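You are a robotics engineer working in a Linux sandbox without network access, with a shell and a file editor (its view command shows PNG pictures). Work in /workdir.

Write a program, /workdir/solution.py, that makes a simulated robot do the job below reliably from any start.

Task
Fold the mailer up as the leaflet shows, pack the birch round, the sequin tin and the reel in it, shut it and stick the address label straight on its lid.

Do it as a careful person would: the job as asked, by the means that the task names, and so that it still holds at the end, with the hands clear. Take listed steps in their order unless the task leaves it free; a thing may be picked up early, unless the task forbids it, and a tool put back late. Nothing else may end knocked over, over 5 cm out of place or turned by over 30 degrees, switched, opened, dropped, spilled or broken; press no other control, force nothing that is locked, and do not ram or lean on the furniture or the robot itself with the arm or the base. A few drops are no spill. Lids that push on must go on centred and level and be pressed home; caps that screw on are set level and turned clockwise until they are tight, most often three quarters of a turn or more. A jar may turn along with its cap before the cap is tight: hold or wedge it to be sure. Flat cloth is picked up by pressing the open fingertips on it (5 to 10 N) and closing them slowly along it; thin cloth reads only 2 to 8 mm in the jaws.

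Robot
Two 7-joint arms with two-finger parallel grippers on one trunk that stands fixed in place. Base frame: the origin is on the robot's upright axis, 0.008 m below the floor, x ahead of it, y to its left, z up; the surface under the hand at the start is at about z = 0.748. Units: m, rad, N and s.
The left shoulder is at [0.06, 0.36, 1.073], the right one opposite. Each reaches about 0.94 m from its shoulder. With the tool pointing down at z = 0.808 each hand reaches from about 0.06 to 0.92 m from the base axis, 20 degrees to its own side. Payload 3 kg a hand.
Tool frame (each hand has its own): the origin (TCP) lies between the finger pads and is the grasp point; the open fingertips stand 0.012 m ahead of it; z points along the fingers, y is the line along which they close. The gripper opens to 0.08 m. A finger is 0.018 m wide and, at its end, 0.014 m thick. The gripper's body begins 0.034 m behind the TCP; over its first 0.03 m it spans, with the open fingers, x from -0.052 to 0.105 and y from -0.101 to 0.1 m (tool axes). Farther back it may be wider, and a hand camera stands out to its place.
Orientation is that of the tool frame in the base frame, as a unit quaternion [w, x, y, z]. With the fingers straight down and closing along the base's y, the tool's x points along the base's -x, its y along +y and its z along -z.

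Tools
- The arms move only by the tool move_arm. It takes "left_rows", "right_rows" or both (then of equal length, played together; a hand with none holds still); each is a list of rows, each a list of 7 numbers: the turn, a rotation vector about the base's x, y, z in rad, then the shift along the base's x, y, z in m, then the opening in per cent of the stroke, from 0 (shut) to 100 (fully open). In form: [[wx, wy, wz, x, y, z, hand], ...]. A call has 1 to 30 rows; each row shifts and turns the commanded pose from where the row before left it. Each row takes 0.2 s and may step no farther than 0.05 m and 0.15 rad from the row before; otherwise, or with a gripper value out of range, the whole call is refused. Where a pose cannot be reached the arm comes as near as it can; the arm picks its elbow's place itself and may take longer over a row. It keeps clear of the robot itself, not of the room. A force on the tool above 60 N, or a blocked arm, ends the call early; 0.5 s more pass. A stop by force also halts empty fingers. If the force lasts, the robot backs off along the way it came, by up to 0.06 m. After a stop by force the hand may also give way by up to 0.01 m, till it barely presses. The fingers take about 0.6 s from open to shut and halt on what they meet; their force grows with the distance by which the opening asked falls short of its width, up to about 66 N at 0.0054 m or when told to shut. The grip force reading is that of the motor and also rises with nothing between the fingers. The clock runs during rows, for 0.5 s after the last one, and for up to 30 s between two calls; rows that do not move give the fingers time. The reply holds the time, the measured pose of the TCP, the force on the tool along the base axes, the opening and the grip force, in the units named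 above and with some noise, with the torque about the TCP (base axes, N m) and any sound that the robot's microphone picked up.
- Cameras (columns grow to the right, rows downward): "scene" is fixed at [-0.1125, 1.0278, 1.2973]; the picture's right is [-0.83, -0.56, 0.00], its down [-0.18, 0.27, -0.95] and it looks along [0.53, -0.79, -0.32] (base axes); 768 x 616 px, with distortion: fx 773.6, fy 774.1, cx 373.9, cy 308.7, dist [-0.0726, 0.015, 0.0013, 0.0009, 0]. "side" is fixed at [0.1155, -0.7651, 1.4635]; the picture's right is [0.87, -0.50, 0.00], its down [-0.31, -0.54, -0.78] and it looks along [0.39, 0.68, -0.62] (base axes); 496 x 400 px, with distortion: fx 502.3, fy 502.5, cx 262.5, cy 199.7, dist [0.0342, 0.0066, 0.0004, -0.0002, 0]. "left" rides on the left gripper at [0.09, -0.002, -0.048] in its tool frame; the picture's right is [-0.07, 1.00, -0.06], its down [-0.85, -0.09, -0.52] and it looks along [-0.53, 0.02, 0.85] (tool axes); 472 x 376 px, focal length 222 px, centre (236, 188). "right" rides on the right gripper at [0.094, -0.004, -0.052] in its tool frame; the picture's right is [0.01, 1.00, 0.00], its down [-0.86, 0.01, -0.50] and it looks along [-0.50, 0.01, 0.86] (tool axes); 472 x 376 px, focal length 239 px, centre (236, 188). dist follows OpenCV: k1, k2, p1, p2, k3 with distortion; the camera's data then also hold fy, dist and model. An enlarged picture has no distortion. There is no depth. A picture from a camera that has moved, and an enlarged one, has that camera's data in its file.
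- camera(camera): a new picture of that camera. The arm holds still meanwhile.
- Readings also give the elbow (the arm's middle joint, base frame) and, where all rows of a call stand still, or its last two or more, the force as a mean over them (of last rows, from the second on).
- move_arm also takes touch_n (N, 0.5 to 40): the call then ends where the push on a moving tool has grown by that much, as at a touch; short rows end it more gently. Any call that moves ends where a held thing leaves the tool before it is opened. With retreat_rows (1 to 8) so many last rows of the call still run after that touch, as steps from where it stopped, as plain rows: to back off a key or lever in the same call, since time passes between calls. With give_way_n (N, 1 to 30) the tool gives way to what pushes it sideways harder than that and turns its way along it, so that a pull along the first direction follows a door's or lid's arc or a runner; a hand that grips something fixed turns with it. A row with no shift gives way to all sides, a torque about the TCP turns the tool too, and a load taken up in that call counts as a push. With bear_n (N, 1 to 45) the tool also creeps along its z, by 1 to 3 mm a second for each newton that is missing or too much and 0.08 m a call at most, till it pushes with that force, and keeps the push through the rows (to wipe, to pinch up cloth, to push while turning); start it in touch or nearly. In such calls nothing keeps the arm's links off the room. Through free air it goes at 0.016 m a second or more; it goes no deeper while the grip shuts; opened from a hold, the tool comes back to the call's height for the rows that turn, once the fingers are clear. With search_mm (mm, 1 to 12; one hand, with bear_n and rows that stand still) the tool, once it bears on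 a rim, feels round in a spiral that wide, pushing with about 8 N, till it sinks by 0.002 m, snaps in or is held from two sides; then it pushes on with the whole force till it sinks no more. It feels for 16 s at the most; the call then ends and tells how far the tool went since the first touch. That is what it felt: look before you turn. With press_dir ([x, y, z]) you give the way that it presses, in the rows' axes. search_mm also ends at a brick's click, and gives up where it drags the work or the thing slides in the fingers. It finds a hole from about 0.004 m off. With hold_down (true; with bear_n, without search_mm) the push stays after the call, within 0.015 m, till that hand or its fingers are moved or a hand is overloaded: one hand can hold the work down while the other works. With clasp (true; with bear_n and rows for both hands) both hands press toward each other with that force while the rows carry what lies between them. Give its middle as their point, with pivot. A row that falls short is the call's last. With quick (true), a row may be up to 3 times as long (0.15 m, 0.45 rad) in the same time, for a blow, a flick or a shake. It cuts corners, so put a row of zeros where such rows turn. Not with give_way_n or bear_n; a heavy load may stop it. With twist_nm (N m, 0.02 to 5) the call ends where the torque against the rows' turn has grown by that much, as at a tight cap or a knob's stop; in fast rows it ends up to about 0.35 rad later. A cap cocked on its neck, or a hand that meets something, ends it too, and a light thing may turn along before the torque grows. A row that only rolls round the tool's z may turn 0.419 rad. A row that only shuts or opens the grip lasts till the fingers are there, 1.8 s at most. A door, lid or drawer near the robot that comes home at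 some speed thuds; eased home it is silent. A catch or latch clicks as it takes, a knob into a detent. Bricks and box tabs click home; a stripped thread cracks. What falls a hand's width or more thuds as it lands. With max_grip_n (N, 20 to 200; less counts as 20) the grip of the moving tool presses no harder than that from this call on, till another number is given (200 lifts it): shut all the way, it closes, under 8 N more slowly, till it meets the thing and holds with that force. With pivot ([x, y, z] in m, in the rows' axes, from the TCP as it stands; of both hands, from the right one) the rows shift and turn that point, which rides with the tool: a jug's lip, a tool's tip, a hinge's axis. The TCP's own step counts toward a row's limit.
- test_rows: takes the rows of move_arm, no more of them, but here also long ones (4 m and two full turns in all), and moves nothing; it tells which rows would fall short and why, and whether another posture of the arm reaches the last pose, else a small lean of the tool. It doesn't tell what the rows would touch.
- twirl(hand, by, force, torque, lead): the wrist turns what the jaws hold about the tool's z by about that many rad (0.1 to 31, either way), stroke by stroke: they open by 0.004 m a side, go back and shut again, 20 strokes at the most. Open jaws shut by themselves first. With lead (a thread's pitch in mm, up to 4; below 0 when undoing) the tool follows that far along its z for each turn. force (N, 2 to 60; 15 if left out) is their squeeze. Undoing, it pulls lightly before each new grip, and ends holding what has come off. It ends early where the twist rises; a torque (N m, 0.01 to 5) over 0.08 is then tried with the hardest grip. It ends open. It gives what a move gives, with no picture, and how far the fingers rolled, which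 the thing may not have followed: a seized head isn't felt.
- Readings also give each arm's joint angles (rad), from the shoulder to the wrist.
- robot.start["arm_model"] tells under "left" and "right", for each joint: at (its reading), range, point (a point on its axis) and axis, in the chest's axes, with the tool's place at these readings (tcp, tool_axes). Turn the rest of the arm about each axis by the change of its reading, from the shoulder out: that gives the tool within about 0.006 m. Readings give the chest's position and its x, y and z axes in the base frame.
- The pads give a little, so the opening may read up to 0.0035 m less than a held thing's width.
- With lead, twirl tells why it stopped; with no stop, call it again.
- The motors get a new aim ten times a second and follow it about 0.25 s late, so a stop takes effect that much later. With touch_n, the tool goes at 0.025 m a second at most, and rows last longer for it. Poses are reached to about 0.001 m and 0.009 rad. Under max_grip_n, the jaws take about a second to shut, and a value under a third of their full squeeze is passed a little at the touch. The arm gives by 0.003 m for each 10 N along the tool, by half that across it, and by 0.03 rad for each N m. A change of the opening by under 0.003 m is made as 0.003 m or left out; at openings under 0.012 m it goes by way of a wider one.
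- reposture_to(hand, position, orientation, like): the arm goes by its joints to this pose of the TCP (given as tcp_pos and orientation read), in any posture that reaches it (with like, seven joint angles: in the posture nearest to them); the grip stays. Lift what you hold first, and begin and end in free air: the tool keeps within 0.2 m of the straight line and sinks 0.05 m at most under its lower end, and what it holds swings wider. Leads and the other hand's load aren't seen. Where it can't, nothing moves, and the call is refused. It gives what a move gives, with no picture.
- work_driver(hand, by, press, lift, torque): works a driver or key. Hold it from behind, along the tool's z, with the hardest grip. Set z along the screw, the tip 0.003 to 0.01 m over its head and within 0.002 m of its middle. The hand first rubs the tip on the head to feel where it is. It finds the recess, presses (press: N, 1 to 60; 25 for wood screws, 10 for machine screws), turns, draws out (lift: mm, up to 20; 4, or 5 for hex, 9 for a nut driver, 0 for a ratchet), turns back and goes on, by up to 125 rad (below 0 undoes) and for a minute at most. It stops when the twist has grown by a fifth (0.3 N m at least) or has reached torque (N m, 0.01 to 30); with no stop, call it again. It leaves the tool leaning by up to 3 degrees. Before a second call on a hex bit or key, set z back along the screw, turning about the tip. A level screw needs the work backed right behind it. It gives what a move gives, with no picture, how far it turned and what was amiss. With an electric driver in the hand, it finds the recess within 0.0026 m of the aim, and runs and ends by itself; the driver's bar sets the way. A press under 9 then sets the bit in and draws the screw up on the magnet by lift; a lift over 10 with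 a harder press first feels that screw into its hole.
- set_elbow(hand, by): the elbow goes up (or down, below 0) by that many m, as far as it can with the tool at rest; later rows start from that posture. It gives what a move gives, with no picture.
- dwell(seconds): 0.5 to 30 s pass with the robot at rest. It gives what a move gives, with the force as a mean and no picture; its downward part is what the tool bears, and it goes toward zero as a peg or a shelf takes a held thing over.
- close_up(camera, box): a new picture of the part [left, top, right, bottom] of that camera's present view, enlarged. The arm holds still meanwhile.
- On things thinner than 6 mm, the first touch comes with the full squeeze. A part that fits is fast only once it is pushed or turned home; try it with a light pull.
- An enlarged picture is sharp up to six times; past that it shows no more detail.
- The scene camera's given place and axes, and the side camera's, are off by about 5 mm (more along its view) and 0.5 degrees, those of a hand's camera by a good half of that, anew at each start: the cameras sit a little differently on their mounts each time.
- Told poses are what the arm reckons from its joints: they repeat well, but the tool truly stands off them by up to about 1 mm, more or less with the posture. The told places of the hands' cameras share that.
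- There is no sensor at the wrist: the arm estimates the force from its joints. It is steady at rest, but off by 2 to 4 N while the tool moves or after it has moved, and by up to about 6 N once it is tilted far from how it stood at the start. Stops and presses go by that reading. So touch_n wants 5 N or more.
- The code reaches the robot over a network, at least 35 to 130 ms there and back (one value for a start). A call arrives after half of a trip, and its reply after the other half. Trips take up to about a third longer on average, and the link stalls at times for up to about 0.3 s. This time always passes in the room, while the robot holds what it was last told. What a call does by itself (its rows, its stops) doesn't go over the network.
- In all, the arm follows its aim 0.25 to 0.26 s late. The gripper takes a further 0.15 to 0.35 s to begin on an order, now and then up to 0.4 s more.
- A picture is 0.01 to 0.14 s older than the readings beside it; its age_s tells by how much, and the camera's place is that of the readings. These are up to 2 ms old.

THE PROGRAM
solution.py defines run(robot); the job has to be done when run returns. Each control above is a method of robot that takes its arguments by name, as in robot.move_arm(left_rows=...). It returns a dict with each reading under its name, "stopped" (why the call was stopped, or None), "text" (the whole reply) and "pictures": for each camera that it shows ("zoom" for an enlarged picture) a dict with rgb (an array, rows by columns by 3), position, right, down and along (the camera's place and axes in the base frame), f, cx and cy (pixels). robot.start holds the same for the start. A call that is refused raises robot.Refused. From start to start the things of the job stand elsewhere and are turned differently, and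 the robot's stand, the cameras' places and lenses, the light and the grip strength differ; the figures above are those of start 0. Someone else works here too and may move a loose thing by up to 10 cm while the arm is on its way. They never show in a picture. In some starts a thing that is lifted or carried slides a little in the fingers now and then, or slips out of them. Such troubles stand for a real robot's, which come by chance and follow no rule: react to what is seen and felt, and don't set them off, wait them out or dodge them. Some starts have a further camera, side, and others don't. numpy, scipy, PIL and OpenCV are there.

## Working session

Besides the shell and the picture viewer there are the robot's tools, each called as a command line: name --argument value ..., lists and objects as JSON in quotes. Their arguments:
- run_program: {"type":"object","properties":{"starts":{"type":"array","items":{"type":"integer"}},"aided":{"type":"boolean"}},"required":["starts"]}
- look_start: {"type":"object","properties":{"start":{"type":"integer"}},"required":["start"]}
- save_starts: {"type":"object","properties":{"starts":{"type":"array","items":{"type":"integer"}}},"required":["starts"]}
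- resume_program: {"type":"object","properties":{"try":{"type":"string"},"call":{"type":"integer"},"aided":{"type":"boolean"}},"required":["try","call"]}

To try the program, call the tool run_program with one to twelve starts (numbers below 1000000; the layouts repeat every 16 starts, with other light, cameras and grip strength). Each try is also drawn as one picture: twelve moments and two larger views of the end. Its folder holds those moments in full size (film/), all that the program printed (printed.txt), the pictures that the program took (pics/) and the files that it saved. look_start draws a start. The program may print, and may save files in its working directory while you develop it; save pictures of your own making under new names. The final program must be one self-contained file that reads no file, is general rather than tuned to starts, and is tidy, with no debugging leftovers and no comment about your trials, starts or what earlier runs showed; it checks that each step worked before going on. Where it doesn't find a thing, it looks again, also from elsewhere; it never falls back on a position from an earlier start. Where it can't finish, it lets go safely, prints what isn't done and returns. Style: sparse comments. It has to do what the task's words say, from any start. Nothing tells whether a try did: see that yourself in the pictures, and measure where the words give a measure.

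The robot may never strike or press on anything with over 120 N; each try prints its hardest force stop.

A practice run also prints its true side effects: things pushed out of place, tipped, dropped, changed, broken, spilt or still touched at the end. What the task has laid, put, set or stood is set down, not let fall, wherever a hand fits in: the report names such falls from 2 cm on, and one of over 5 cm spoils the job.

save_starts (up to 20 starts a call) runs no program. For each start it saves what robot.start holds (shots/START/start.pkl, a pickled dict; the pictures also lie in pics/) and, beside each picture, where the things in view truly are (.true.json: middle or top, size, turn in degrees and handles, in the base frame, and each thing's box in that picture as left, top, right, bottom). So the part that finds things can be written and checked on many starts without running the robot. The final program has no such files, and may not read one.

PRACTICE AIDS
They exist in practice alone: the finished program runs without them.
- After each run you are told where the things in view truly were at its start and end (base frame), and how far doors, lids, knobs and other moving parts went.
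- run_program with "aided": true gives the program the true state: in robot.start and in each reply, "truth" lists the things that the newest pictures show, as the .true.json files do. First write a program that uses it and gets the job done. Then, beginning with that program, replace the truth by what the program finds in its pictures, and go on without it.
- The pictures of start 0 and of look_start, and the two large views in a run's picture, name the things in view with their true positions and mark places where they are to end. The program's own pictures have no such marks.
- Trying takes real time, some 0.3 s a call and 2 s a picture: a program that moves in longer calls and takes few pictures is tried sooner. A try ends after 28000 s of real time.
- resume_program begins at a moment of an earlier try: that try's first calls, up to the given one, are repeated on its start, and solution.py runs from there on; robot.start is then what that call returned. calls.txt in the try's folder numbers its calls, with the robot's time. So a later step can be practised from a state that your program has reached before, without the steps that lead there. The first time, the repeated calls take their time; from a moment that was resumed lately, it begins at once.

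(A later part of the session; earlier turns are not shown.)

```bash
cd /workdir && wc -l src/*.py && cat src/10_base.py src/20_hand.py
```

```text
  109 src/10_base.py
  126 src/20_hand.py
   68 src/30_model.py
  225 src/40_see.py
  106 src/45_things.py
   95 src/50_plan.py
  213 src/60_folds.py
  314 src/70_job.py
   15 src/90_run.py
 1271 total
"""Folds the mailer, packs the three goods, shuts the lid and sticks the label on it.

Lengths are in mm and angles in degrees, except in the robot's own calls.
The mailer's frame lies on the table under the middle of its floor, x to the
right and y toward the lid. A side k is -1 for left and +1 for right.
"""
from collections import namedtuple
from itertools import product

import cv2
import numpy as np
from scipy import ndimage
from scipy.optimize import least_squares
from scipy.spatial import ConvexHull
from scipy.spatial.transform import Rotation

X, Y, Z = np.eye(3)
SIDES = (-1, 1)
TIP = 12
DOWN = np.array([[0.0, -1, 0], [-1, 0, 0], [0, 0, -1]])

Pose = namedtuple("Pose", "p R gap")
norm = np.linalg.norm


class Trouble(Exception):
    """A step did not go as planned and may be tried again."""


def cos(a):
    return np.cos(np.radians(a))


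def sin(a):
    return np.sin(np.radians(a))


def bearing(v):
    return np.degrees(np.arctan2(v[..., 1], v[..., 0]))


def wrap(a, period=360):
    return (a + period / 2) % period - period / 2


def unit(v):
    return v / (norm(v, axis=-1, keepdims=True) + 1e-12)


def turn(axis, angle=1.0):
    return cv2.Rodrigues(np.radians(angle) * np.asarray(axis, float))[0]


def tool(x, y, z, yaw=0, rx=0, ry=0, gap=0, jaw=0):
    """The pose that puts the fingertips, or a point `jaw` beside them, on x, y, z.

    At yaw 0 the jaws close along x and the camera is on the -y side.
    """
    R = turn(X, rx) @ turn(Y, ry) @ turn(Z, yaw) @ DOWN
    return Pose(np.array([x, y, z]) - R @ [0, jaw, TIP], R, gap)


def raised(pose, z):
    return pose._replace(p=np.array([*pose.p[:2], z + TIP]))


def attitude(R):
    """Splits a tool's orientation into its lean and the heading of its camera."""
    axis = np.cross(-Z, R[:, 2])
    lean = unit(axis) * np.degrees(np.arctan2(norm(axis), -R[2, 2]))
    return lean, bearing(-turn(lean).T @ R[:, 0])


class Frame:
    """An upright frame, given in the base frame."""

    def __init__(self, x=0.0, y=0.0, yaw=0.0, z=0.0):
        self.spot, self.z = np.array([x, y, yaw], float), z

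    @property
    def o(self):
        return np.array([*self.spot[:2], self.z])

    @property
    def R(self):
        return turn(Z, self.spot[2])

    def out(self, points):
        return np.asarray(points) @ self.R.T + self.o

    def into(self, points):
        return (np.asarray(points) - self.o) @ self.R

    def place(self, pose):
        return Pose(self.out(pose.p), self.R @ pose.R, pose.gap)


def spread(spots, points):
    """Where local points lie for each of many spots (x, y, yaw): spots by points by 3."""
    x, y, yaw = np.asarray(spots, np.float32).T[..., None]
    u, v, w = np.asarray(points, np.float32).T
    c, s = cos(yaw), sin(yaw)
    return np.stack([x + c * u - s * v, y + s * u + c * v, w + 0 * x], -1)


def grid(*axes):
    return np.stack(np.meshgrid(*axes, indexing="ij"), -1).reshape(-1, len(axes))


class Hand:
    """One arm. Poses are given in `frame`, that of the thing it is working on."""

    def __init__(self, robot, side):
        self.robot, self.side = robot, side
        self.name = "right" if side > 0 else "left"
        self.reply = robot.start
        model = robot.start["arm_model"][self.name]
        self.shoulder = 1000 * np.add(robot.start["chest position"], model["point"][0])
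        self.roll_range = np.degrees(model["range"][6])
        self.frame = Frame()
        self.aim = self.measured()
        self.mount = np.zeros(6)

    def reading(self, what):
        return np.array(self.reply[f"{self.name}_{what}"], float)

    def measured(self):
        R = Rotation.from_quat(np.roll(self.reading("orientation"), -1)).as_matrix()
        return Pose(1000 * self.reading("tcp_pos"), R, self.width)

    @property
    def width(self):
        return 1000 * float(self.reading("gripper_width"))

    @property
    def tip(self):
        p, R, _ = self.measured()
        return self.frame.into(p + TIP * R[:, 2])

    @property
    def force(self):
        return self.reading("wrist_force") @ self.frame.R

    def resync(self):
        self.aim = self.measured()._replace(gap=self.aim.gap)

    def here(self, x=0, y=0, z=0, gap=None):
        p, R, now = self.aim
        return Pose(self.frame.into(p) + [x, y, z], self.frame.R.T @ R, now if gap is None else gap)

    def go(self, *poses, step=20, wait=0, **options):
        """Moves through the poses at `step` mm a row; tells whether a touch ended the move."""
        rows = []
        for pose in map(self.frame.place, poses):
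            spin = Rotation.from_matrix(pose.R @ self.aim.R.T).as_rotvec()
            shift = pose.p - self.aim.p
            n = max(1, int(np.ceil(max(norm(shift) / step, norm(spin) / 0.14) - 1e-6)))
            rows += [[*spin / n, *shift / n / 1000, np.clip(pose.gap / 0.8, 0, 100)]] * n
            self.aim = pose
        rows = np.array(rows + [[0] * 6 + rows[-1][6:]] * wait)
        for i in range(0, len(rows), 30):
            self.reply = self.robot.move_arm(**{f"{self.name}_rows": rows[i:i + 30].tolist()}, **options)
            stop = self.reply["stopped"]
            if stop or "out of reach" in self.reply["text"]:
                self.resync()
                if stop and "as much as was asked" in stop:
                    return True
                raise Trouble(stop or f"the {self.name} hand fell short")
        if "bear_n" in options:
            self.resync()
        return False

    def close(self, force=200):
        self.go(self.here(gap=0), wait=6, max_grip_n=force)
        return self.width

    def open(self, gap):
        self.go(self.here(gap=gap), wait=4)

    def bear(self, force, way=-Z):
        self.go(self.here(), wait=7, bear_n=force, hold_down=True, press_dir=(self.frame.R @ way).tolist())

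    def rise(self, z):
        if self.tip[2] < z - 3:
            self.go(self.here(z=z - self.tip[2]), step=30, wait=1)
            self.resync()

    def roll(self, p, heading):
        """Roughly how far the last joint is from the middle of its range at this place and heading."""
        return wrap(bearing(p - self.shoulder) - heading - self.roll_range.mean())

    def route(self, pose):
        """Steps to a pose that turn the hand the way round that the wrist allows."""
        ends = []
        for p, R, _ in (self.here(), pose):
            lean, heading = attitude(R)
            heading += self.frame.spot[2]
            at = self.frame.out(p)
            heading = bearing(at - self.shoulder) - self.roll_range.mean() - self.roll(at, heading)
            ends.append(np.r_[p, lean, heading - self.frame.spot[2] - 90])
        change = ends[1] - ends[0]
        n = int(max(norm(change[:3]) / 42, norm(change[3:]) / 7.5)) + 2
        return [Pose(v[:3], turn(v[3:6]) @ turn(Z, v[6]) @ DOWN, pose.gap) for v in np.linspace(*ends, n)[1:]]

    def travel(self, frame, pose, over):
        """Goes to a pose in free air, with the fingertips at least at height `over` on the way."""
        self.frame = frame
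        self.rise(over)
        above = raised(pose, max(over, pose.p[2] - TIP))
        try:
            self.go(*self.route(above), step=45, wait=1)
            twisted = abs(self.reading("joint angles")[4]) > 1.2 and norm(attitude(pose.R)[0]) < 15
        except Trouble:
            if self.reply["stopped"]:
                raise
            twisted = True
        if twisted:
            self.reposture(above)
        if norm(above.p - pose.p) > 1:
            self.go(pose, step=25, wait=1)
        self.resync()

    def reposture(self, pose, like=None):
        p, R, _ = self.frame.place(pose)
        roll = self.roll(p, attitude(R)[1]) + self.roll_range.mean()
        like = like or [-np.radians(bearing(p - self.shoulder)), 0.2, 0, 2.1, 0, 1.0, np.radians(roll)]
        try:
            self.reply = self.robot.reposture_to(
                hand=self.name, position=(p / 1000).tolist(), like=[float(q) for q in like],
                orientation=np.roll(Rotation.from_matrix(R).as_quat(), 1).tolist())
        except self.robot.Refused as refusal:
            raise Trouble(str(refusal))
        self.resync()
```

```bash
cd /workdir && cat src/30_model.py src/50_plan.py
```

```text
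Panel = namedtuple("Panel", "parent hinge outward outline")


def pattern():
    """The mailer's panels as they lie flat, each with a point of its hinge."""
    def whole(half):
        return half + [(-x, y) for x, y in half[::-1]]

    table = {
        ("floor", 0): (None, (0, 0), Y, whole([(98.5, -61.5), (98.5, 61.5)])),
        ("front", 0): (("floor", 0), (0, -61.5), -Y, whole([(95, -130.5), (95, -61.5)])),
        ("back", 0): (("floor", 0), (0, 61.5), Y, whole([(95, 61.5), (95, 130.5)])),
        ("lid", 0): (("back", 0), (0, 130.5), Y, whole([(87, 130.5), (87, 250.5)])),
        ("flap", 0): (("lid", 0), (0, 250.5), Y, whole([(82, 250.5), (82, 294), (76, 306), (64, 312.5)])),
    }
    for k in SIDES:
        for name, parent, outline in (
            ("front ear", ("front", 0), [(95, -128), (128, -126.5), (152, -113), (152, -66), (95, -64.5)]),
            ("back ear", ("back", 0), [(95, 64.5), (152, 66), (152, 113), (128, 126.5), (95, 128)]),
            ("wing", ("lid", 0), [(87, 131.5), (108, 139), (126, 154), (146.5, 183), (146.5, 222), (87, 243)]),
            ("outer", ("floor", 0), [(98.5, -63), (167.5, -63), (167.5, 63), (98.5, 63)]),
            ("strip", ("outer", k), [(167.5, -58.5), (174, -58.5), (174, 58.5), (167.5, 58.5)]),
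            ("inner", ("strip", k), [(174, -58.5), (240.5, -56), (240.5, 56), (174, 58.5)]),
        ):
            table[name, k] = (parent, (k * outline[0][0], 0), k * X, [(k * x, y) for x, y in outline[::k]])
    return {key: Panel(parent, np.array([*hinge, CARD / 2]), outward, np.array([(*p, CARD / 2) for p in outline]))
            for key, (parent, hinge, outward, outline) in table.items()}


CARD = 3.0
PANELS = pattern()


def rim(outline, spacing, margin=0):
    """Points along an anticlockwise level outline, and the outward normals there."""
    points, normals = [], []
    for a, b in zip(outline, np.roll(outline, -1, 0)):
        length = norm(b - a)
        if length > 2 * margin:
            for s in np.linspace(margin, length - margin, int((length - 2 * margin) / spacing) + 2):
                points.append(a + (b - a) * s / length)
                normals.append(np.cross(b - a, Z) / length)
    return np.array(points), np.array(normals)


def folded(angles):
    """The rotation and shift that take each panel from flat to where it is at these angles."""
    moves = {None: (np.eye(3), np.zeros(3))}
    for key, panel in PANELS.items():
        R, t = moves[panel.parent]
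        fold = turn(np.cross(panel.outward, Z), angles[key])
        moves[key] = R @ fold, t + R @ (panel.hinge - fold @ panel.hinge)
    del moves[None]
    return moves


class Mailer(Frame):
    def __init__(self, *place):
        super().__init__(*place)
        self.angles = dict.fromkeys(PANELS, 0.0)
        self.locked = set()

    def shape(self):
        """Points on the edges of all panels, in the mailer's frame."""
        points = [rim(PANELS[key].outline, 35)[0] @ R.T + t for key, (R, t) in folded(self.angles).items()]
        return np.unique(np.round(np.vstack(points) / 4) * 4, axis=0)


def hand_shape(pose):
    jaw = 13 + pose.gap / 2
    fingers = [(x, k * (jaw + flare), TIP - z) for x in (-9, 9) for k in SIDES for flare, z in ((0, 0), (8, 25))]
    body = [(x, y, -34) for x in (-26, 26) for y in np.linspace(-101, 101, 5)]
    camera = [(x, y, -28) for x in (80, 118) for y in (-25, 25)]
    return np.array(fingers + body + camera) @ pose.R.T + pose.p


def excess(value, easy, limit):
    """0 while a value is on the easy side, 1 at its limit, and rising fast past it."""
    return np.maximum((value - easy) / (limit - easy), 0) ** 2


Needs = namedtuple("Needs", "poses rests room", defaults=((), ()))


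class Room:
    """Finds places for the mailer where the hands have room and reach, and ways to slide it there."""

    def __init__(self, mailer, hands, blocks):
        self.mailer, self.hands, self.blocks = mailer, hands, blocks
        standing = [mailer.out(0.9 * PANELS["floor", 0].outline)] + [b.corners() for b in blocks.values()]
        self.table = ConvexHull(np.vstack(standing)[:, :2]).equations

    def arm_strain(self, spots, poses):
        reach, roll, near = np.zeros((3, len(spots)))
        wrists = {k: [] for k in SIDES}
        for k, pose in poses:
            hand = self.hands[k]
            tcp, wrist = (spread(spots, [pose.p, pose.p - 207 * pose.R[:, 2]]) + Z * self.mailer.z).swapaxes(0, 1)
            arm, axis = wrist - hand.shoulder, unit(tcp - wrist)
            arm -= 88 * unit(arm - axis * (arm * axis).sum(1, keepdims=True))
            reach = np.maximum(reach, excess(norm(arm, axis=1), 660, 695))
            roll = np.maximum(roll, excess(abs(hand.roll(tcp, attitude(pose.R)[1] + spots[:, 2])), 134, 154))
            wrists[k].append(wrist[:, :2])
        for k in SIDES:
            shoulder = self.hands[k].shoulder[:2]
            for own, other in product(wrists[k], wrists[-k]):
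                arm, to = own - shoulder, other - shoulder
                along = np.clip((arm * to).sum(1) / (arm * arm).sum(1), 0, 1)
                near = np.maximum(near, excess(norm(to - along[:, None] * arm, axis=1), 160, 135))
        return reach + roll + near

    def strain(self, spots, needs):
        """How badly each spot suits a step: 0 is easy, about 1 is at some limit."""
        spots = np.atleast_2d(spots)
        rests = spread(spots, [(x, y, 0) for x, y in ((-50, 15), (50, 15), (0, 110), *needs.rests)])
        outside = (rests[..., :2] @ self.table[:, :2].T + self.table[:, 2]).max((1, 2))
        total = excess(outside, -10, 10) + self.arm_strain(spots, needs.poses)
        points = np.vstack([self.mailer.shape(), *needs.room] + [hand_shape(pose) for _, pose in needs.poses])
        worth = np.flatnonzero(total < total.min() + 20)
        for some in np.array_split(worth, len(worth) // 1000 + 1):
            placed = spread(spots[some], points)
            total[some] += sum(excess(block.distance(placed).min(1), 25, 10) for block in self.blocks.values())
        return total

    def best_spot(self, needs, following=()):
        """A spot for a step, if possible one that also serves the following steps, and its strain."""
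        now = self.mailer.spot
        spots = np.vstack([now, grid(np.arange(300, 700, 10), np.arange(-400, 401, 10), np.arange(-130, -49, 5))])
        own = self.strain(spots, needs) + (wrap(spots[:, 2] + 90) / 60) ** 2
        if own[0] < max(0.5, own.min() + 0.2):
            return now, own[0]
        good = own < own.min() + 0.25
        spots, own = spots[good], own[good]
        cost = own + norm(spots[:, :2] - now[:2], axis=1) / 1500 + norm(spots[:, :2] - [470, 0], axis=1) / 1500
        later = np.zeros(len(spots))
        for step in following:
            later = np.maximum(later, self.strain(spots, step))
            cost += 0.5 * np.minimum(later, 0.5)
        return spots[cost.argmin()], own[cost.argmin()]

    def way(self, goal, needs):
        """Spots that lead the mailer to the goal, and the worst strain on the way."""
        start, cell = self.mailer.spot, np.array([10, 10, 3])
        change = np.r_[goal[:2] - start[:2], wrap(goal[2] - start[2])]
        end = np.round(change / cell).astype(int)
        low, high = np.minimum(end, 0) - [9, 9, 4], np.maximum(end, 0) + [9, 9, 4]
        cells = grid(*map(np.arange, low, high + 1))
        strain = self.strain(start + cells * cell, needs).reshape(high - low + 1)
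        steps = grid(*[(-1, 0, 1)] * 3)
        length = 0.05 * norm(steps, axis=1)
        togo = np.full(strain.shape, 1e9)
        togo[tuple(end - low)] = 0
        for _ in range(sum(strain.shape)):
            togo = np.minimum(togo, ndimage.grey_erosion(togo, structure=-length.reshape(3, 3, 3)) + strain)
        path = [-low]
        while togo[tuple(path[-1])] > 0:
            around = np.clip(path[-1] + steps, 0, high - low)
            left = togo[tuple(around.T)]
            path.append(around[np.where(left < togo[tuple(path[-1])], left + length, np.inf).argmin()])
        spots = np.vstack([start + (np.array(path) + low) * cell, start + change, start + change])
        return ndimage.uniform_filter1d(spots, 3, axis=0, mode="nearest"), strain[tuple(np.array(path).T)].max()
```

```bash
cd /workdir && cat src/60_folds.py
```

```text
Hold = namedtuple("Hold", "side kind place")


def pinch(k, lean=0):
    """Holding the mailer by its standing front wall."""
    return Hold(k, "pinch", (k * 61, -61.5, 38, k * 90, 0, k * lean, 50))


def press(k, x, y, yaw, lean=0):
    """Holding the blank down with the open fingertips."""
    return Hold(k, "press", (x, y, 9, yaw, 0, lean, 80))


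def needs_of(hold, poses, rests=(), room=()):
    held = tool(*hold.place)
    if hold.kind == "press":
        rests = [*rests] + [(held.p + k * 47 * held.R[:, 1])[:2] for k in SIDES]
    return Needs([(hold.side, held)] + [(-hold.side, pose) for pose in poses], rests, room)


class Crease:
    """Lifts a flat panel by its edge and bends it so far over that it springs back to `rest`."""

    def __init__(self, key, hold, hinge, width, yaws, top, rest, lean=0):
        self.key, self.hold, self.hinge, self.width = key, hold, np.array([*hinge, 0.0]), width
        self.yaws, self.top, self.rest, self.lean = yaws, top, rest, lean
        self.outward = PANELS[key].outward
        self.start = self.edge(width + 6, 0)
        self.needs = needs_of(hold, [self.start, self.behind(90), self.behind(top)])

    def edge(self, out, z, yaw=None, lean=0):
        """The pose with the back edge of a fingertip so far out from the hinge and so high."""
        R = turn(Z, self.yaws[0] if yaw is None else yaw) @ DOWN
        corner = -13 * R.T @ self.outward + [0, 0, TIP]
        R = turn(np.cross(Z, self.outward), lean) @ R
        return Pose(self.hinge + self.felt + out * self.outward + z * Z - R @ corner, R, 0)

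    def behind(self, a, yaw=None):
        r = self.width - 12
        return self.edge(r * cos(a) + 1.5 * sin(a), 1.5 + r * sin(a) - 1.5 * cos(a),
                         self.yaws[1] if yaw is None else yaw, self.lean * np.clip((a - 90) / 40, 0, 1))

    def lift(self, hand):
        """Presses on the cut edge and takes it up by friction, so that a finger fits under it."""
        w, self.felt = self.width, np.zeros(3)
        hand.go(self.edge(w + 6, 30), self.edge(w + 6, 7))
        touched = hand.go(self.edge(w + 6, -7), step=1.5, touch_n=8)
        if touched and hand.tip[2] > 2.2:
            raise Trouble("the finger came down on the card")
        self.felt = Z * (max(hand.tip[2], -1.5) if touched else 0.3)
        hand.go(self.edge(w + 6, 0.4), self.edge(w - 7, 0.4), step=3, wait=1)
        short = (hand.frame.into(hand.measured().p) - self.edge(w, 0).p) @ self.outward + 0.7
        if abs(short) > 5:
            raise Trouble("the card's edge was not felt where it was seen")
        self.felt = self.felt + short * self.outward
        angles = [a for a in (2, 4, 6, 9, 12, 16, 20, 25, 30, 36, 42, 48, 55) if a < 45 or self.key[0] == "inner"]
        arc = [self.edge((w - 7 + a / 25) * cos(a) + 1.2 * sin(a), 0.3 + (w - 7 + a / 15) * sin(a)) for a in angles]
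        hand.go(*arc, step=12, wait=16)
        hand.go(*arc[-2:6:-1], self.edge(w + 5, w * sin(25)), step=12)

    def fold(self, hand, angle):
        if angle < 18:
            self.lift(hand)
        w, back = self.width, 0.62 * self.top - 25
        under = [self.edge(w * cos(a) - 3 + a / 20, max(2, w * sin(a) - 12))
                 for a in (12, 16, 20, 25, 30, 37, 45, 55, 65, 75, 83)]
        hand.go(self.edge(w + 5, 3), *under, *[self.behind(90, yaw) for yaw in np.linspace(*self.yaws, 3)],
                *[self.behind(a) for a in np.linspace(90, self.top, 8)[1:]], step=12)
        hand.robot.dwell(seconds=8)
        hand.go(*[self.behind(a) for a in np.linspace(self.top, back, 12)[1:]],
                self.edge((w - 12) * cos(back) + 8, 110, self.yaws[1]), step=15)


class FrontEar:
    """Swings an ear of the standing front wall inward."""

    def __init__(self, k):
        self.k, self.key, self.hold, self.top, self.rest = k, ("front ear", k), pinch(-k), 147, 86
        self.start = self.behind(-55)
        self.needs = needs_of(self.hold, [self.start, self.behind(0), self.behind(self.top)])

    def behind(self, a, z=42):
        clear = 1.5 + 13 * abs(sin(a)) + 9 * abs(cos(a))
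        return tool(self.k * (95 + 42 * cos(a) + clear * sin(a)), -61.5 + 42 * sin(a) - clear * cos(a), z)

    def fold(self, hand, angle):
        hand.go(self.start)
        hand.go(*[self.behind(a) for a in np.linspace(-45, self.top, 19)], step=12)
        hand.robot.dwell(seconds=8)
        hand.go(*[self.behind(a) for a in np.linspace(self.top, 70, 10)[1:]], self.behind(70, 120), step=15)


def front_creases():
    """The ways to make the first fold, which has to be done wherever the blank lies."""
    return [Crease(("front", 0), press(holder, -k * 85, 33, 180), (k * x, -61.5), 69.5, (k * 90,) * 2, 160, 90)
            for x, holder, k in product((70, 82, 58), SIDES, SIDES)]


def other_creases(first):
    """The remaining creases, beginning on side `first`."""
    holds = {first: press(-first, -first * 72, 105, -first * 90, -first * 12),
             -first: press(first, first * 45, 135, first * 90)}
    steps = [Crease(("flap", 0), holds[first], (first * 50, 250.5), 62, (first * 90,) * 2, 146, 84)]
    for k, hold in holds.items():
        steps += [Crease(("wing", k), hold, (k * 87, 202), 60, (0, k * 90), 157, 93, 20),
                  Crease(("back ear", k), hold, (k * 95, 88), 57, (0, k * 90), 146, 86, 20),
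                  Crease(("inner", k), pinch(-k), (k * 174, 0), 66, (0, 0), 92, 44),
                  FrontEar(k)]
    return steps


def wing_grip(k, wall, lid, gap=0):
    """The grip on a lid wing with the back wall and the lid at these angles to the table."""
    u, v = 39.5, 23.5
    return tool(k * 87, 61.5 + 69 * cos(wall) + u * cos(lid) - v * sin(lid),
                1.5 + 69 * sin(wall) + u * sin(lid) + v * cos(lid), rx=lid - 25 - min(4, wall / 10), gap=gap)


class SideWall:
    """Rolls a side wall over the two ears and presses its tabs into the floor."""

    def __init__(self, k):
        self.k = k
        self.start = self.finger(238, 24)
        self.poses = [self.start, self.finger(190, 72, lean=18), self.finger(70, 85)]
        self.rests = [(k * 95, -40), (k * 95, 40)]

    def finger(self, out, z, gap=0, back=13, lean=0):
        """The pose with the back (or, with back=0, the pad) of the inner finger at this place."""
        return tool(self.k * out, -12, z, ry=self.k * lean, gap=gap, jaw=self.k * (gap / 2 + back))

    @staticmethod
    def face(outer, inner, along):
        """A point on the inner wall's outer face, with both walls at these angles to the table."""
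        return np.array([98.5 + 69 * cos(outer) + 6.5 * cos(outer + 10) + along * cos(inner) + 1.5 * sin(inner),
                         1.5 + 69 * sin(outer) + 6.5 * sin(outer + 10) + along * sin(inner) - 1.5 * cos(inner)])

    def roll(self, hand):
        sweep = [self.finger(*(self.face(a, b, 66) + [1, -16] if b <= 90 else self.face(a, b, 50)))
                 for a, b in ((0, 35), (0, 45), (5, 60), (12, 75), (22, 90), (35, 110), (45, 121), (55, 132),
                              (65, 145), (75, 160))]
        hand.go(self.start)
        hand.go(*sweep, step=10)
        hand.robot.dwell(seconds=3)
        hand.go(*sweep[:4:-1], self.finger(190, 95), self.finger(190, 72, lean=18), step=12)
        push = [self.face(a, b, 26) for a, b in ((32, 85), (42, 100), (55, 118), (68, 133), (80, 146), (91, 158))]
        hand.go(*[self.finger(*p, lean=18) for p in push], step=8)
        hand.go(*[self.finger(*push[-1], gap, lean=18) for gap in range(0, 37, 6)], wait=2)
        claw = ((81, 76, 34, 18), (78, 71, 26, 18), (75, 63, 26, 12), (74, 54, 27, 6), (74, 45, 27, 0),
                (75, 38, 27, 0), (80, 35, 22, 0), (85, 34, 16, 0))
        hand.go(*[self.finger(out, z, gap, 0, lean) for out, z, gap, lean in claw], step=4, wait=2)

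    def lock(self, hand):
        """Squeezes the double wall and presses it down with the palm till its tabs click."""
        def astride(out, z, gap):
            return tool(self.k * out, -12, z, gap=gap)

        clicks = 0
        for _ in range(3):
            hand.go(astride(95, 34, 0), wait=6, max_grip_n=200)
            clicks += hand.reply["text"].count("click")
            if hand.width < 7:
                raise Trouble("the side wall is not rolled over the ears")
            hand.go(astride(97, 33, 14), *[astride(out, 33, 18) for out in (100, 103, 105)], wait=3)
            hand.go(astride(108, 14, 18), step=1.5, wait=2)
            clicks += hand.reply["text"].count("click")
            hand.go(astride(100, 34, 18), step=8)
            if clicks >= 2:
                break
        hand.go(astride(95, 32, 16), astride(95, 15, 16), step=2, wait=8)
        hand.go(astride(95, 35, 20), astride(95, 110, 20), step=15)
        return clicks


class Lid:
    """Draws the lid down with one finger while the other tucks the flap in behind the front wall."""

    def __init__(self, k):
        self.k = k
        self.hold = Hold(-k, "rest", (-k * 101, 0, 76, -k * 90, 0, -k * 43, 60))
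        self.start = self.finger((60, 250), 80, 0)
        self.needs = needs_of(self.hold, [self.finger((195, 135), 80, -20), self.claw(51, 113), self.claw(66, 108)],
                              [(x, y) for x in (-95, 95) for y in (-50, 50)])

    def finger(self, at, gap, lean):
        """The pose with the pad of the far finger at y, z."""
        return tool(self.k * 10, *at, self.k * 90, rx=lean, gap=gap, jaw=-self.k * gap / 2)

    @staticmethod
    def face(a, along, off=1.5):
        return np.array([61.5 - along * sin(a) + off * cos(a), 70.5 + along * cos(a) + off * sin(a)])

    def claw(self, a, flap):
        far, b = self.face(a, 78), a + flap
        near = self.face(a, 120, 0) + [-36 * sin(b) + 1.5 * cos(b), 36 * cos(b) + 1.5 * sin(b)]
        return self.finger(far, norm(far - near), bearing(far - near))

    def shut(self, hand):
        hand.go(self.finger((195, 225), 80, -20), self.finger((172, 135), 80, -20))
        hand.go(*[self.finger(self.face(a, 120) - [5, 15], 80, -20) for a in (-45, -35, -25)],
                *[self.finger(self.face(a, along), 80, lean)
                  for a, along, lean in ((-10, 100, -20), (5, 95, -15), (20, 88, -10), (35, 80, -4))], step=10)
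        for angles in (((42, 80), (45, 90), (47, 100), (49, 108), (51, 113)),
                       ((55, 113), (59, 112), (63, 110), (66, 108))):
            if norm(hand.force) > 15:
                raise Trouble("the lid jams")
            hand.go(*[self.claw(*pair) for pair in angles], step=4.5, wait=3)
        hand.go(*[self.finger(self.face(68, 78), gap, lean) for gap, lean in ((60, 20), (70, 12), (80, 5))],
                *[self.finger(self.face(a, 78), 80, 0) for a in (72, 78, 84)], step=4, wait=1)
        hand.go(self.finger((-16.5, 60), 80, 0), step=2, touch_n=15)
```

```bash
cd /workdir && cat src/70_job.py src/90_run.py; cat dev/b.sh dev/tail.py
```

```text
class GiveUp(Exception):
    """A step failed too often."""


class Job:
    def __init__(self, robot):
        self.hands = {k: Hand(robot, k) for k in SIDES}
        self.mailer = Mailer(500, 0, -90, 742)
        self.room = None
        self.hold = None

    def attempt(self, what, action, *arguments, tries=3):
        for again in range(tries):
            try:
                if again:
                    self.recover()
                return action(*arguments)
            except Trouble as trouble:
                print(f"{what}: {trouble}")
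        raise GiveUp(what)

    def recover(self):
        self.let_go()
        if self.room:
            self.find_mailer()

    def let_go(self):
        """Opens both hands a little, lifts them straight off and parks them."""
        hands = sorted(self.hands.values(), key=lambda hand: bool(self.hold) and hand.side == self.hold.side)
        self.hold = None
        for hand in hands:
            hand.reply, hand.frame = hand.robot.dwell(seconds=0.5), self.mailer
            for move in (lambda: hand.open(min(80, hand.width + 15)), lambda: hand.rise(240)):
                try:
                    move()
                except Trouble:
                    move()
        for hand in hands:
            self.park(hand)

    @property
    def table(self):
        return Frame(z=self.mailer.z)

    @property
    def headroom(self):
        return max(125, self.mailer.shape()[:, 2].max() + 35)

    def park(self, hand):
        pose = tool(400, self.mailer.spot[1] - hand.side * 340, 240, -90, gap=hand.aim.gap)
        if norm(self.table.place(pose).p - hand.aim.p) > 60:
            hand.travel(self.table, pose, self.headroom)

    def look(self, hand):
        picture = hand.robot.camera(camera=hand.name)["pictures"][hand.name]
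        return View(picture, hand, hand.measured(), self.hands[-hand.side].measured())

    def look_at(self, hand, point, heading, height):
        """A view of a point on the table, looking down and along `heading`."""
        at = np.array(point[:2]) + (90 - 0.35 * (height + 60)) * np.array([cos(heading), sin(heading)])
        arm = at - hand.shoulder[:2]
        at = hand.shoulder[:2] + unit(arm) * np.clip(norm(arm), 300, 730)
        hand.travel(self.table, tool(max(at[0], 330), at[1], height, heading - 90, gap=80), self.headroom)
        return self.look(hand)

    def nearest_hand(self, point):
        return min(self.hands.values(), key=lambda hand: norm(hand.shoulder[:2] - point[:2]))

    def survey(self):
        self.attempt("finding the things", self.look_around, iter((0, 120, -120)))

    def look_around(self, shifts):
        """Finds the blank, calibrates the hands' cameras on it and maps what stands round it."""
        mailer, shift = self.mailer, next(shifts)
        views = [self.look_at(hand, (440, hand.aim.p[1] + shift), 0, 330) for hand in self.hands.values()]
        search_mailer(mailer, views, 400, 180)
        for k, hand in self.hands.items():
            self.park(self.hands[-k])
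            views += [self.look_at(hand, mailer.out([0, 70, 0]), k * heading + shift / 10, height)
                      for heading, height in ((-50, 270), (20, 240), (100, 240))]
            hand.mount = np.zeros(6)
        fit_mailer(mailer, views, list(self.hands.values()))
        if min(fit_mailer(mailer, part) for part in (views[:3], views[3:6], views[6:])) < 0.55:
            raise Trouble("the blank is not seen in one place")
        middle = np.array([600, mailer.spot[1], mailer.z])
        board, label, foot = (find_plate(views, plate, middle, 700) for plate in (BOARD, LABEL, LEAFLET_FOOT))
        if not foot:
            raise Trouble("the leaflet is not seen")
        label = self.inspect(LABEL, label.o if label else middle - 400 * Y)
        board = self.inspect(BOARD, board.o if board else middle + 400 * Y)
        self.room = Room(mailer, self.hands, {
            "board": Block(board.spot, (*board.size[:2], 26)),
            "feeder": Block((*label.out([0, 15, 0])[:2], label.spot[2]), (120, 144, 77)),
            "leaflet": Block((*foot.out([0, 75, 0])[:2], foot.spot[2]), (425, 200, 265))})

    def inspect(self, plate, where):
        """Finds the board or the label from close by, and looks further round if it is not there."""
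        hand = self.nearest_hand(where)
        self.park(self.hands[-hand.side])
        for height, dx in ((220, 0), (330, -80), (330, 100)):
            views = [self.look_at(hand, where + dx * X, hand.side * heading, height - lower)
                     for heading, lower in ((60, 0), (0, 40))]
            found = find_plate(views, plate, np.array([*where[:2], self.mailer.z]), height + 80)
            if found:
                return found
        raise Trouble("the board or the label is not seen")

    def locate(self, views, panels, reaches):
        """Updates the mailer's place and the angles of the given panels."""
        mailer = self.mailer
        spot, angles = mailer.spot, dict(mailer.angles)
        for reach in reaches:
            for _ in range(2 * bool(reach)):
                search_mailer(mailer, views, reach, 40)
            if reach:
                fit_mailer(mailer, views)
            for key in panels:
                scan_angle(mailer, views, key)
            if fit_mailer(mailer, views) > 0.42:
                return
            mailer.spot = spot
            mailer.angles.update(angles)
        raise Trouble("the mailer does not look as expected")

    def sight(self, hand, panels=()):
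        self.locate([self.look(hand)], panels, (0, 120))

    def find_mailer(self):
        views = []
        for k, hand in self.hands.items():
            self.park(self.hands[-k])
            views.append(self.look_at(hand, self.mailer.out([k * 60, 0, 0]), k * 45, 260))
        loose = [key for key in PANELS if key[0] not in ("floor", "strip") and key not in self.mailer.locked]
        self.locate(views, loose, (150, 0))

    def approach(self, hand, pose, height=125):
        """Brings a hand over a pose on the mailer, and follows the mailer if it has moved."""
        for _ in range(3):
            hand.travel(self.mailer, raised(pose, height), self.headroom)
            before = self.mailer.out(pose.p)
            self.sight(hand)
            if norm(self.mailer.out(pose.p) - before) < 12:
                return hand.go(raised(pose, height))
        raise Trouble("the mailer does not stay in place")

    def release(self):
        if self.hold:
            hand, kind, self.hold = self.hands[self.hold.side], self.hold.kind, None
            if kind == "pinch":
                hand.open(30)
            hand.rise(max(125, hand.tip[2] + 90))

    def take(self, hold):
        """Takes this hold on the mailer, unless it is held so already."""
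        if hold == self.hold:
            return
        hand, pose = self.hands[hold.side], tool(*hold.place)
        self.release()
        self.park(self.hands[-hold.side])
        self.approach(hand, pose)
        self.hold = hold
        hand.go(pose)
        if hold.kind == "pinch":
            if not 1.2 < hand.close() < 5:
                raise Trouble("the front wall is not between the fingers")
        else:
            hand.bear(25 if hold.kind == "press" else 20)

    def arrange(self, needs, hold=None, following=()):
        """Slides the mailer by its front wall to where a step can be done, and takes the hold for it."""
        for _ in range(3):
            goal, strain = self.room.best_spot(needs, following)
            if norm(goal - self.mailer.spot) > 1:
                self.slide(goal, hold)
            if hold:
                self.take(hold)
            else:
                self.release()
            if self.room.strain(self.mailer.spot, needs)[0] < min(strain + 1, 4):
                return
        raise Trouble("there is no room for the hands")

    def slide(self, goal, wanted):
        options = []
        for k in SIDES:
            hold = pinch(k, 12 * (self.mailer.angles["back", 0] > 30))
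            way, strain = self.room.way(goal, needs_of(hold, []))
            options.append((strain - 0.3 * (hold in (wanted, self.hold)), k, hold, way))
        _, k, hold, way = min(options)
        before = self.mailer.spot.copy()
        self.take(hold)
        self.park(self.hands[-k])
        if norm(self.mailer.spot - before) > 5:
            way, _ = self.room.way(goal, needs_of(hold, []))
        hand = self.hands[k]
        grip, lifted = hand.here(), hand.here(z=2)
        if (way[-1][1] - before[1]) * k > 60:
            self.hands[-k].go(self.hands[-k].here(y=way[-1][1] - before[1]), step=45)
        hand.frame = self.table
        try:
            hand.go(*[Frame(*spot).place(lifted) for spot in (self.mailer.spot, *way)],
                    Frame(*way[-1]).place(grip), step=9, wait=1)
        finally:
            p, R, _ = hand.measured()
            yaw = attitude(R)[1] - attitude(grip.R)[1]
            self.mailer.spot = np.array([*(p - turn(Z, yaw) @ grip.p)[:2], wrap(yaw + 90) - 90])
            hand.frame = self.mailer
        if hand.width < 1.2:
            raise Trouble("the front wall slipped out of the fingers")

    def crease(self, step, following=()):
        hand, angles = self.hands[-step.hold.side], self.mailer.angles
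        if step.key == ("front", 0):
            self.take(step.hold)
            self.level(self.hands[step.hold.side].tip[2] - CARD)
        else:
            self.arrange(step.needs, step.hold, following)
        for _ in range(3):
            self.approach(hand, step.start)
            step.fold(hand, angles[step.key])
            angles[step.key] = step.rest
            self.sight(hand, [step.key])
            if angles[step.key] > step.rest - 4:
                return
            if angles[step.key] > step.rest - 30:
                step.top = min(170, step.top + (step.rest - angles[step.key]) / 0.62)
        raise Trouble("the panel does not stay up")

    def first_crease(self):
        self.crease(min(front_creases(), key=lambda step: self.room.strain(self.mailer.spot, step.needs)[0]))

    def level(self, error):
        """Corrects the table's height by touch; the cameras were calibrated against the old one."""
        if abs(error) > 9:
            raise Trouble("the holding hand is not on the blank")
        self.mailer.z += error
        for hand in self.hands.values():
            hand.mount[2] -= error

    def first_side(self, wall):
        """One hand raises the back wall by a lid wing and holds it while the other locks a side."""
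        k, angles = wall.k, self.mailer.angles
        hand, holder = self.hands[k], self.hands[-k]
        self.arrange(self.first_side_needs(wall), pinch(k))
        now = (angles["back", 0], angles["back", 0] + angles["lid", 0])
        grip = wing_grip(-k, *now, gap=30)
        clear = grip._replace(p=grip.p - 70 * grip.R[:, 2])
        self.approach(holder, clear, max(125, clear.p[2]))
        holder.go(clear, grip._replace(p=grip.p + 5 * Z))
        holder.go(grip._replace(gap=13), step=3, wait=3)
        if not 1.2 < holder.close() < 5:
            raise Trouble("the wing is not between the fingers")
        stages = [now] + [s for s in ((12, 15), (32, 30), (60, 35), (80, 30)) if s[0] > now[0]] + [(91, 10)]
        holder.go(*[wing_grip(-k, *s) for a, b in zip(stages, stages[1:]) for s in np.linspace(a, b, 6)[1:]], step=10)
        holder.robot.dwell(seconds=6)
        holder.go(*[wing_grip(-k, 91, lid) for lid in (14, 19, 24, 28)], step=10, wait=1)
        holder.bear(15, np.array([0, -sin(18), -cos(18)]))
        angles["back", 0], angles["lid", 0] = 90, -65
        self.release()
        self.hold = Hold(-k, "pinch", None)
        self.lock(wall)
        self.release()
        angles["lid", 0] = -47
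        self.park(holder)

    @staticmethod
    def first_side_needs(wall):
        grips = [(-wall.k, wing_grip(-wall.k, *stage)) for stage in ((0, 0), (91, 28))]
        return Needs(grips + [(wall.k, pose) for pose in wall.poses], wall.rests + [(-wall.k * 87, 60)])

    def second_side(self, wall):
        hold = pinch(-wall.k, 12)
        self.arrange(needs_of(hold, wall.poses, wall.rests), hold)
        self.lock(wall)

    def lock(self, wall):
        hand, k = self.hands[wall.k], wall.k
        self.approach(hand, wall.start)
        wall.roll(hand)
        clicks = wall.lock(hand)
        parts = [(name, k) for name in ("outer", "strip", "inner", "front ear", "back ear")]
        self.mailer.angles.update(dict.fromkeys(parts, 90))
        self.sight(hand, [("outer", k)])
        if self.mailer.angles["outer", k] < 80:
            raise Trouble("the side wall sprang open")
        self.mailer.locked |= {("front", 0), ("back", 0), *parts}

    def fold(self):
        self.attempt("folding the front wall", self.first_crease)
        steps = min(map(other_creases, SIDES), key=lambda steps: self.room.best_spot(steps[0].needs)[1])
        for i, step in enumerate(steps):
            self.attempt(f"creasing the {step.key[0]}", self.crease, step, [s.needs for s in steps[i + 1:i + 4]])
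        wall = min(map(SideWall, SIDES), key=lambda wall: self.room.best_spot(self.first_side_needs(wall))[1])
        self.attempt("locking the first side wall", self.first_side, wall)
        self.attempt("locking the second side wall", self.second_side, SideWall(-wall.k))

    def pack(self):
        pass

    def shut(self):
        lid = min(map(Lid, SIDES), key=lambda lid: self.room.best_spot(lid.needs)[1])
        hand = self.hands[lid.k]
        self.arrange(lid.needs, lid.hold)
        self.approach(hand, lid.start, 250)
        lid.shut(hand)
        self.mailer.angles["lid", 0] = 90
        hand.rise(190)
        self.sight(hand, [("lid", 0)])
        self.park(hand)
        self.release()

    def label(self):
        pass


def run(robot):
    job = Job(robot)
    stages = [("find the things", job.survey), ("fold the mailer", job.fold), ("pack the goods", job.pack),
              ("shut the lid", job.shut), ("stick the label on", job.label)]
    try:
        while stages:
            stages[0][1]()
            del stages[0]
    except (GiveUp, Trouble, robot.Refused) as reason:
        print(f"Gave up at {reason}. Not done: {', '.join(name for name, _ in stages)}.")
    try:
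        job.let_go()
    except (Trouble, robot.Refused) as reason:
        print(f"The hands could not be parked: {reason}")
#!/bin/bash
# builds solution.py with the development tail and whatever comes on stdin
cd /workdir; cat src/*.py dev/tail.py - > solution.py; python3 -m py_compile solution.py


# ---- development tail ----
import json, pickle, time, traceback, builtins
np.set_printoptions(precision=1, suppress=True, linewidth=220)
LOG = open("log.txt", "w")
TRUTH, FRESH, NCALL = {}, set(), [0]
def log(*a): builtins.print(NCALL[0], *a, file=LOG, flush=True)
def print(*a): log("PRINT", *a); builtins.print(*[str(x)[:150] for x in a])
NAMES = {("front", 0): "front wall", ("back", 0): "back wall", ("lid", 0): "lid", ("flap", 0): "tuck flap"}
for _k, _s in ((-1, "left"), (1, "right")):
    for _a, _b in (("front ear", "front ear"), ("back ear", "back ear"), ("wing", "lid wing"), ("outer", "outer wall"), ("strip", "wall top"), ("inner", "inner wall")):
        NAMES[_a, _k] = f"{_s} {_b}"
AB = {k: "".join(w[0] for w in n.split()).upper() for k, n in NAMES.items()}
def note(r):
    for t in r.get("truth") or []:
        old = TRUTH.get(t["name"])
        if old and not t["name"].startswith("mailer") and "centre" in t and t["name"] in ("leaflet", "label feeder", "goods board") and norm(np.subtract(old["centre"], t["centre"])) > .0025:
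            log("MOVED", t["name"], old["centre"], t["centre"])
        TRUTH[t["name"]] = t
    FRESH.clear(); FRESH.update(t["name"] for t in r.get("truth") or [])
def true_angles(): return {k: TRUTH["mailer " + n]["now"] for k, n in NAMES.items() if "mailer " + n in TRUTH}
def true_spot(n="mailer"): t = TRUTH[n]; return np.array([t["centre"][0] * 1e3, t["centre"][1] * 1e3, t["yaw"]])
class Spy:
    def __init__(s, robot): s.r, s.start, s.Refused, s.last, s.job = robot, robot.start, robot.Refused, {}, None; note(robot.start)
    def __getattr__(s, name):
        def call(**kw):
            r = getattr(s.r, name)(**kw); NCALL[0] += 1; note(r); s.reply = r
            if name in ("move_arm", "reposture_to"):
                h = [x for x in s.job.hands.values() if x.name + "_rows" in kw or kw.get("hand") == x.name][0]
                keep, h.reply = h.reply, r
                A = true_angles(); ch = " ".join(f"{AB[k]}={a:.0f}" for k, a in A.items() if abs(a - s.last.get(k, 0)) > 2.5)
                s.last.update({k: a for k, a in A.items() if abs(a - s.last.get(k, 0)) > 2.5})
                who = [f.name for f in traceback.extract_stack()[:-1] if f.name not in ("go", "<lambda>")][-1]
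                extra = [l[:170] for l in r["text"].split("\n") if l.startswith("heard") or "out of reach" in l or l.startswith("stopped") and "as was asked" not in l]
                M = f'M{true_spot().astype(int)}t{TRUTH["mailer"]["tilt"]}' if "mailer" in TRUTH else ""
                log(f". {who} {h.name[0]}{h.tip} F{h.force.round().astype(int)} w{h.width:.1f}", M, ch, *extra, "q", h.reading("joint angles"))
                h.reply = keep
            return r
        return call
_init, _look, _attempt = Job.__init__, Job.look, Job.attempt
def init(self, robot): _init(self, robot); robot.job = self
def state(j): return dict(spot=j.mailer.spot.copy(), z=j.mailer.z, angles=dict(j.mailer.angles), locked=set(j.mailer.locked), mounts={k: h.mount.copy() for k, h in j.hands.items()},
    hold=j.hold and tuple(j.hold), gaps={k: h.aim.gap for k, h in j.hands.items()}, room=j.room and (j.room.table, {n: (b.spot, b.size) for n, b in j.room.blocks.items()}))
def look(self, hand):
    v = _look(self, hand)
    pic = dict(hand.robot.reply["pictures"][hand.name]); pic["rgb"] = cv2.imencode(".png", np.asarray(pic["rgb"]))[1]
    pickle.dump(dict(picture=pic, side=hand.side, own=tuple(hand.measured()), other=tuple(self.hands[-hand.side].measured()), truth=dict(TRUTH), fresh=set(FRESH),
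        who=[f.name for f in traceback.extract_stack()[-5:-1]], **state(self)), open(f"v{NCALL[0]:03d}.pkl", "wb"))
    return v
def attempt(self, what, *a, **k):
    log("==", what, f"cpu {time.process_time():.0f}"); STATES[NCALL[0]] = state(self); pickle.dump(STATES, open("states.pkl", "wb"))
    return _attempt(self, what, *a, **k)
STATES = {}
_fit, _best, _way = fit_mailer, Room.best_spot, Room.way
def fit_mailer(m, views, hands=()):
    q = _fit(m, views, hands); A = true_angles()
    if "mailer" in TRUTH: log(f"  fit {q:.2f} err", np.r_[(m.spot - true_spot())[:2], wrap(m.spot[2] - true_spot()[2])], " ".join(f"{AB[k]}:{m.angles[k]:.0f}/{a:.0f}" for k, a in A.items() if abs(m.angles[k] - a) > 3 and "mailer " + NAMES[k] in FRESH))
    else: log(f"  fit {q:.2f}", m.spot, " ".join(f"{AB[k]}={a:.0f}" for k, a in m.angles.items() if a and k in AB and k not in m.locked))
    return q
def best(self, *a):
    r = _best(self, *a); log("  spot", r[0], f"{r[1]:.2f}", "stay" if norm(r[0] - self.mailer.spot) < 1 else ""); return r
def way(self, *a):
    r = _way(self, *a); log("  way", len(r[0]), f"{r[1]:.2f}"); return r
Room.best_spot, Room.way = best, way
Job.__init__, Job.look, Job.attempt = init, look, attempt
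_run = run
def run(robot):
    try: main(Spy(robot))
    except Exception as e: log(traceback.format_exc()); raise SystemExit(repr(e)[:100])
    finally: json.dump(TRUTH, open("truth.json", "w")); log("end", f"cpu {time.process_time():.0f}")
main = _run
```

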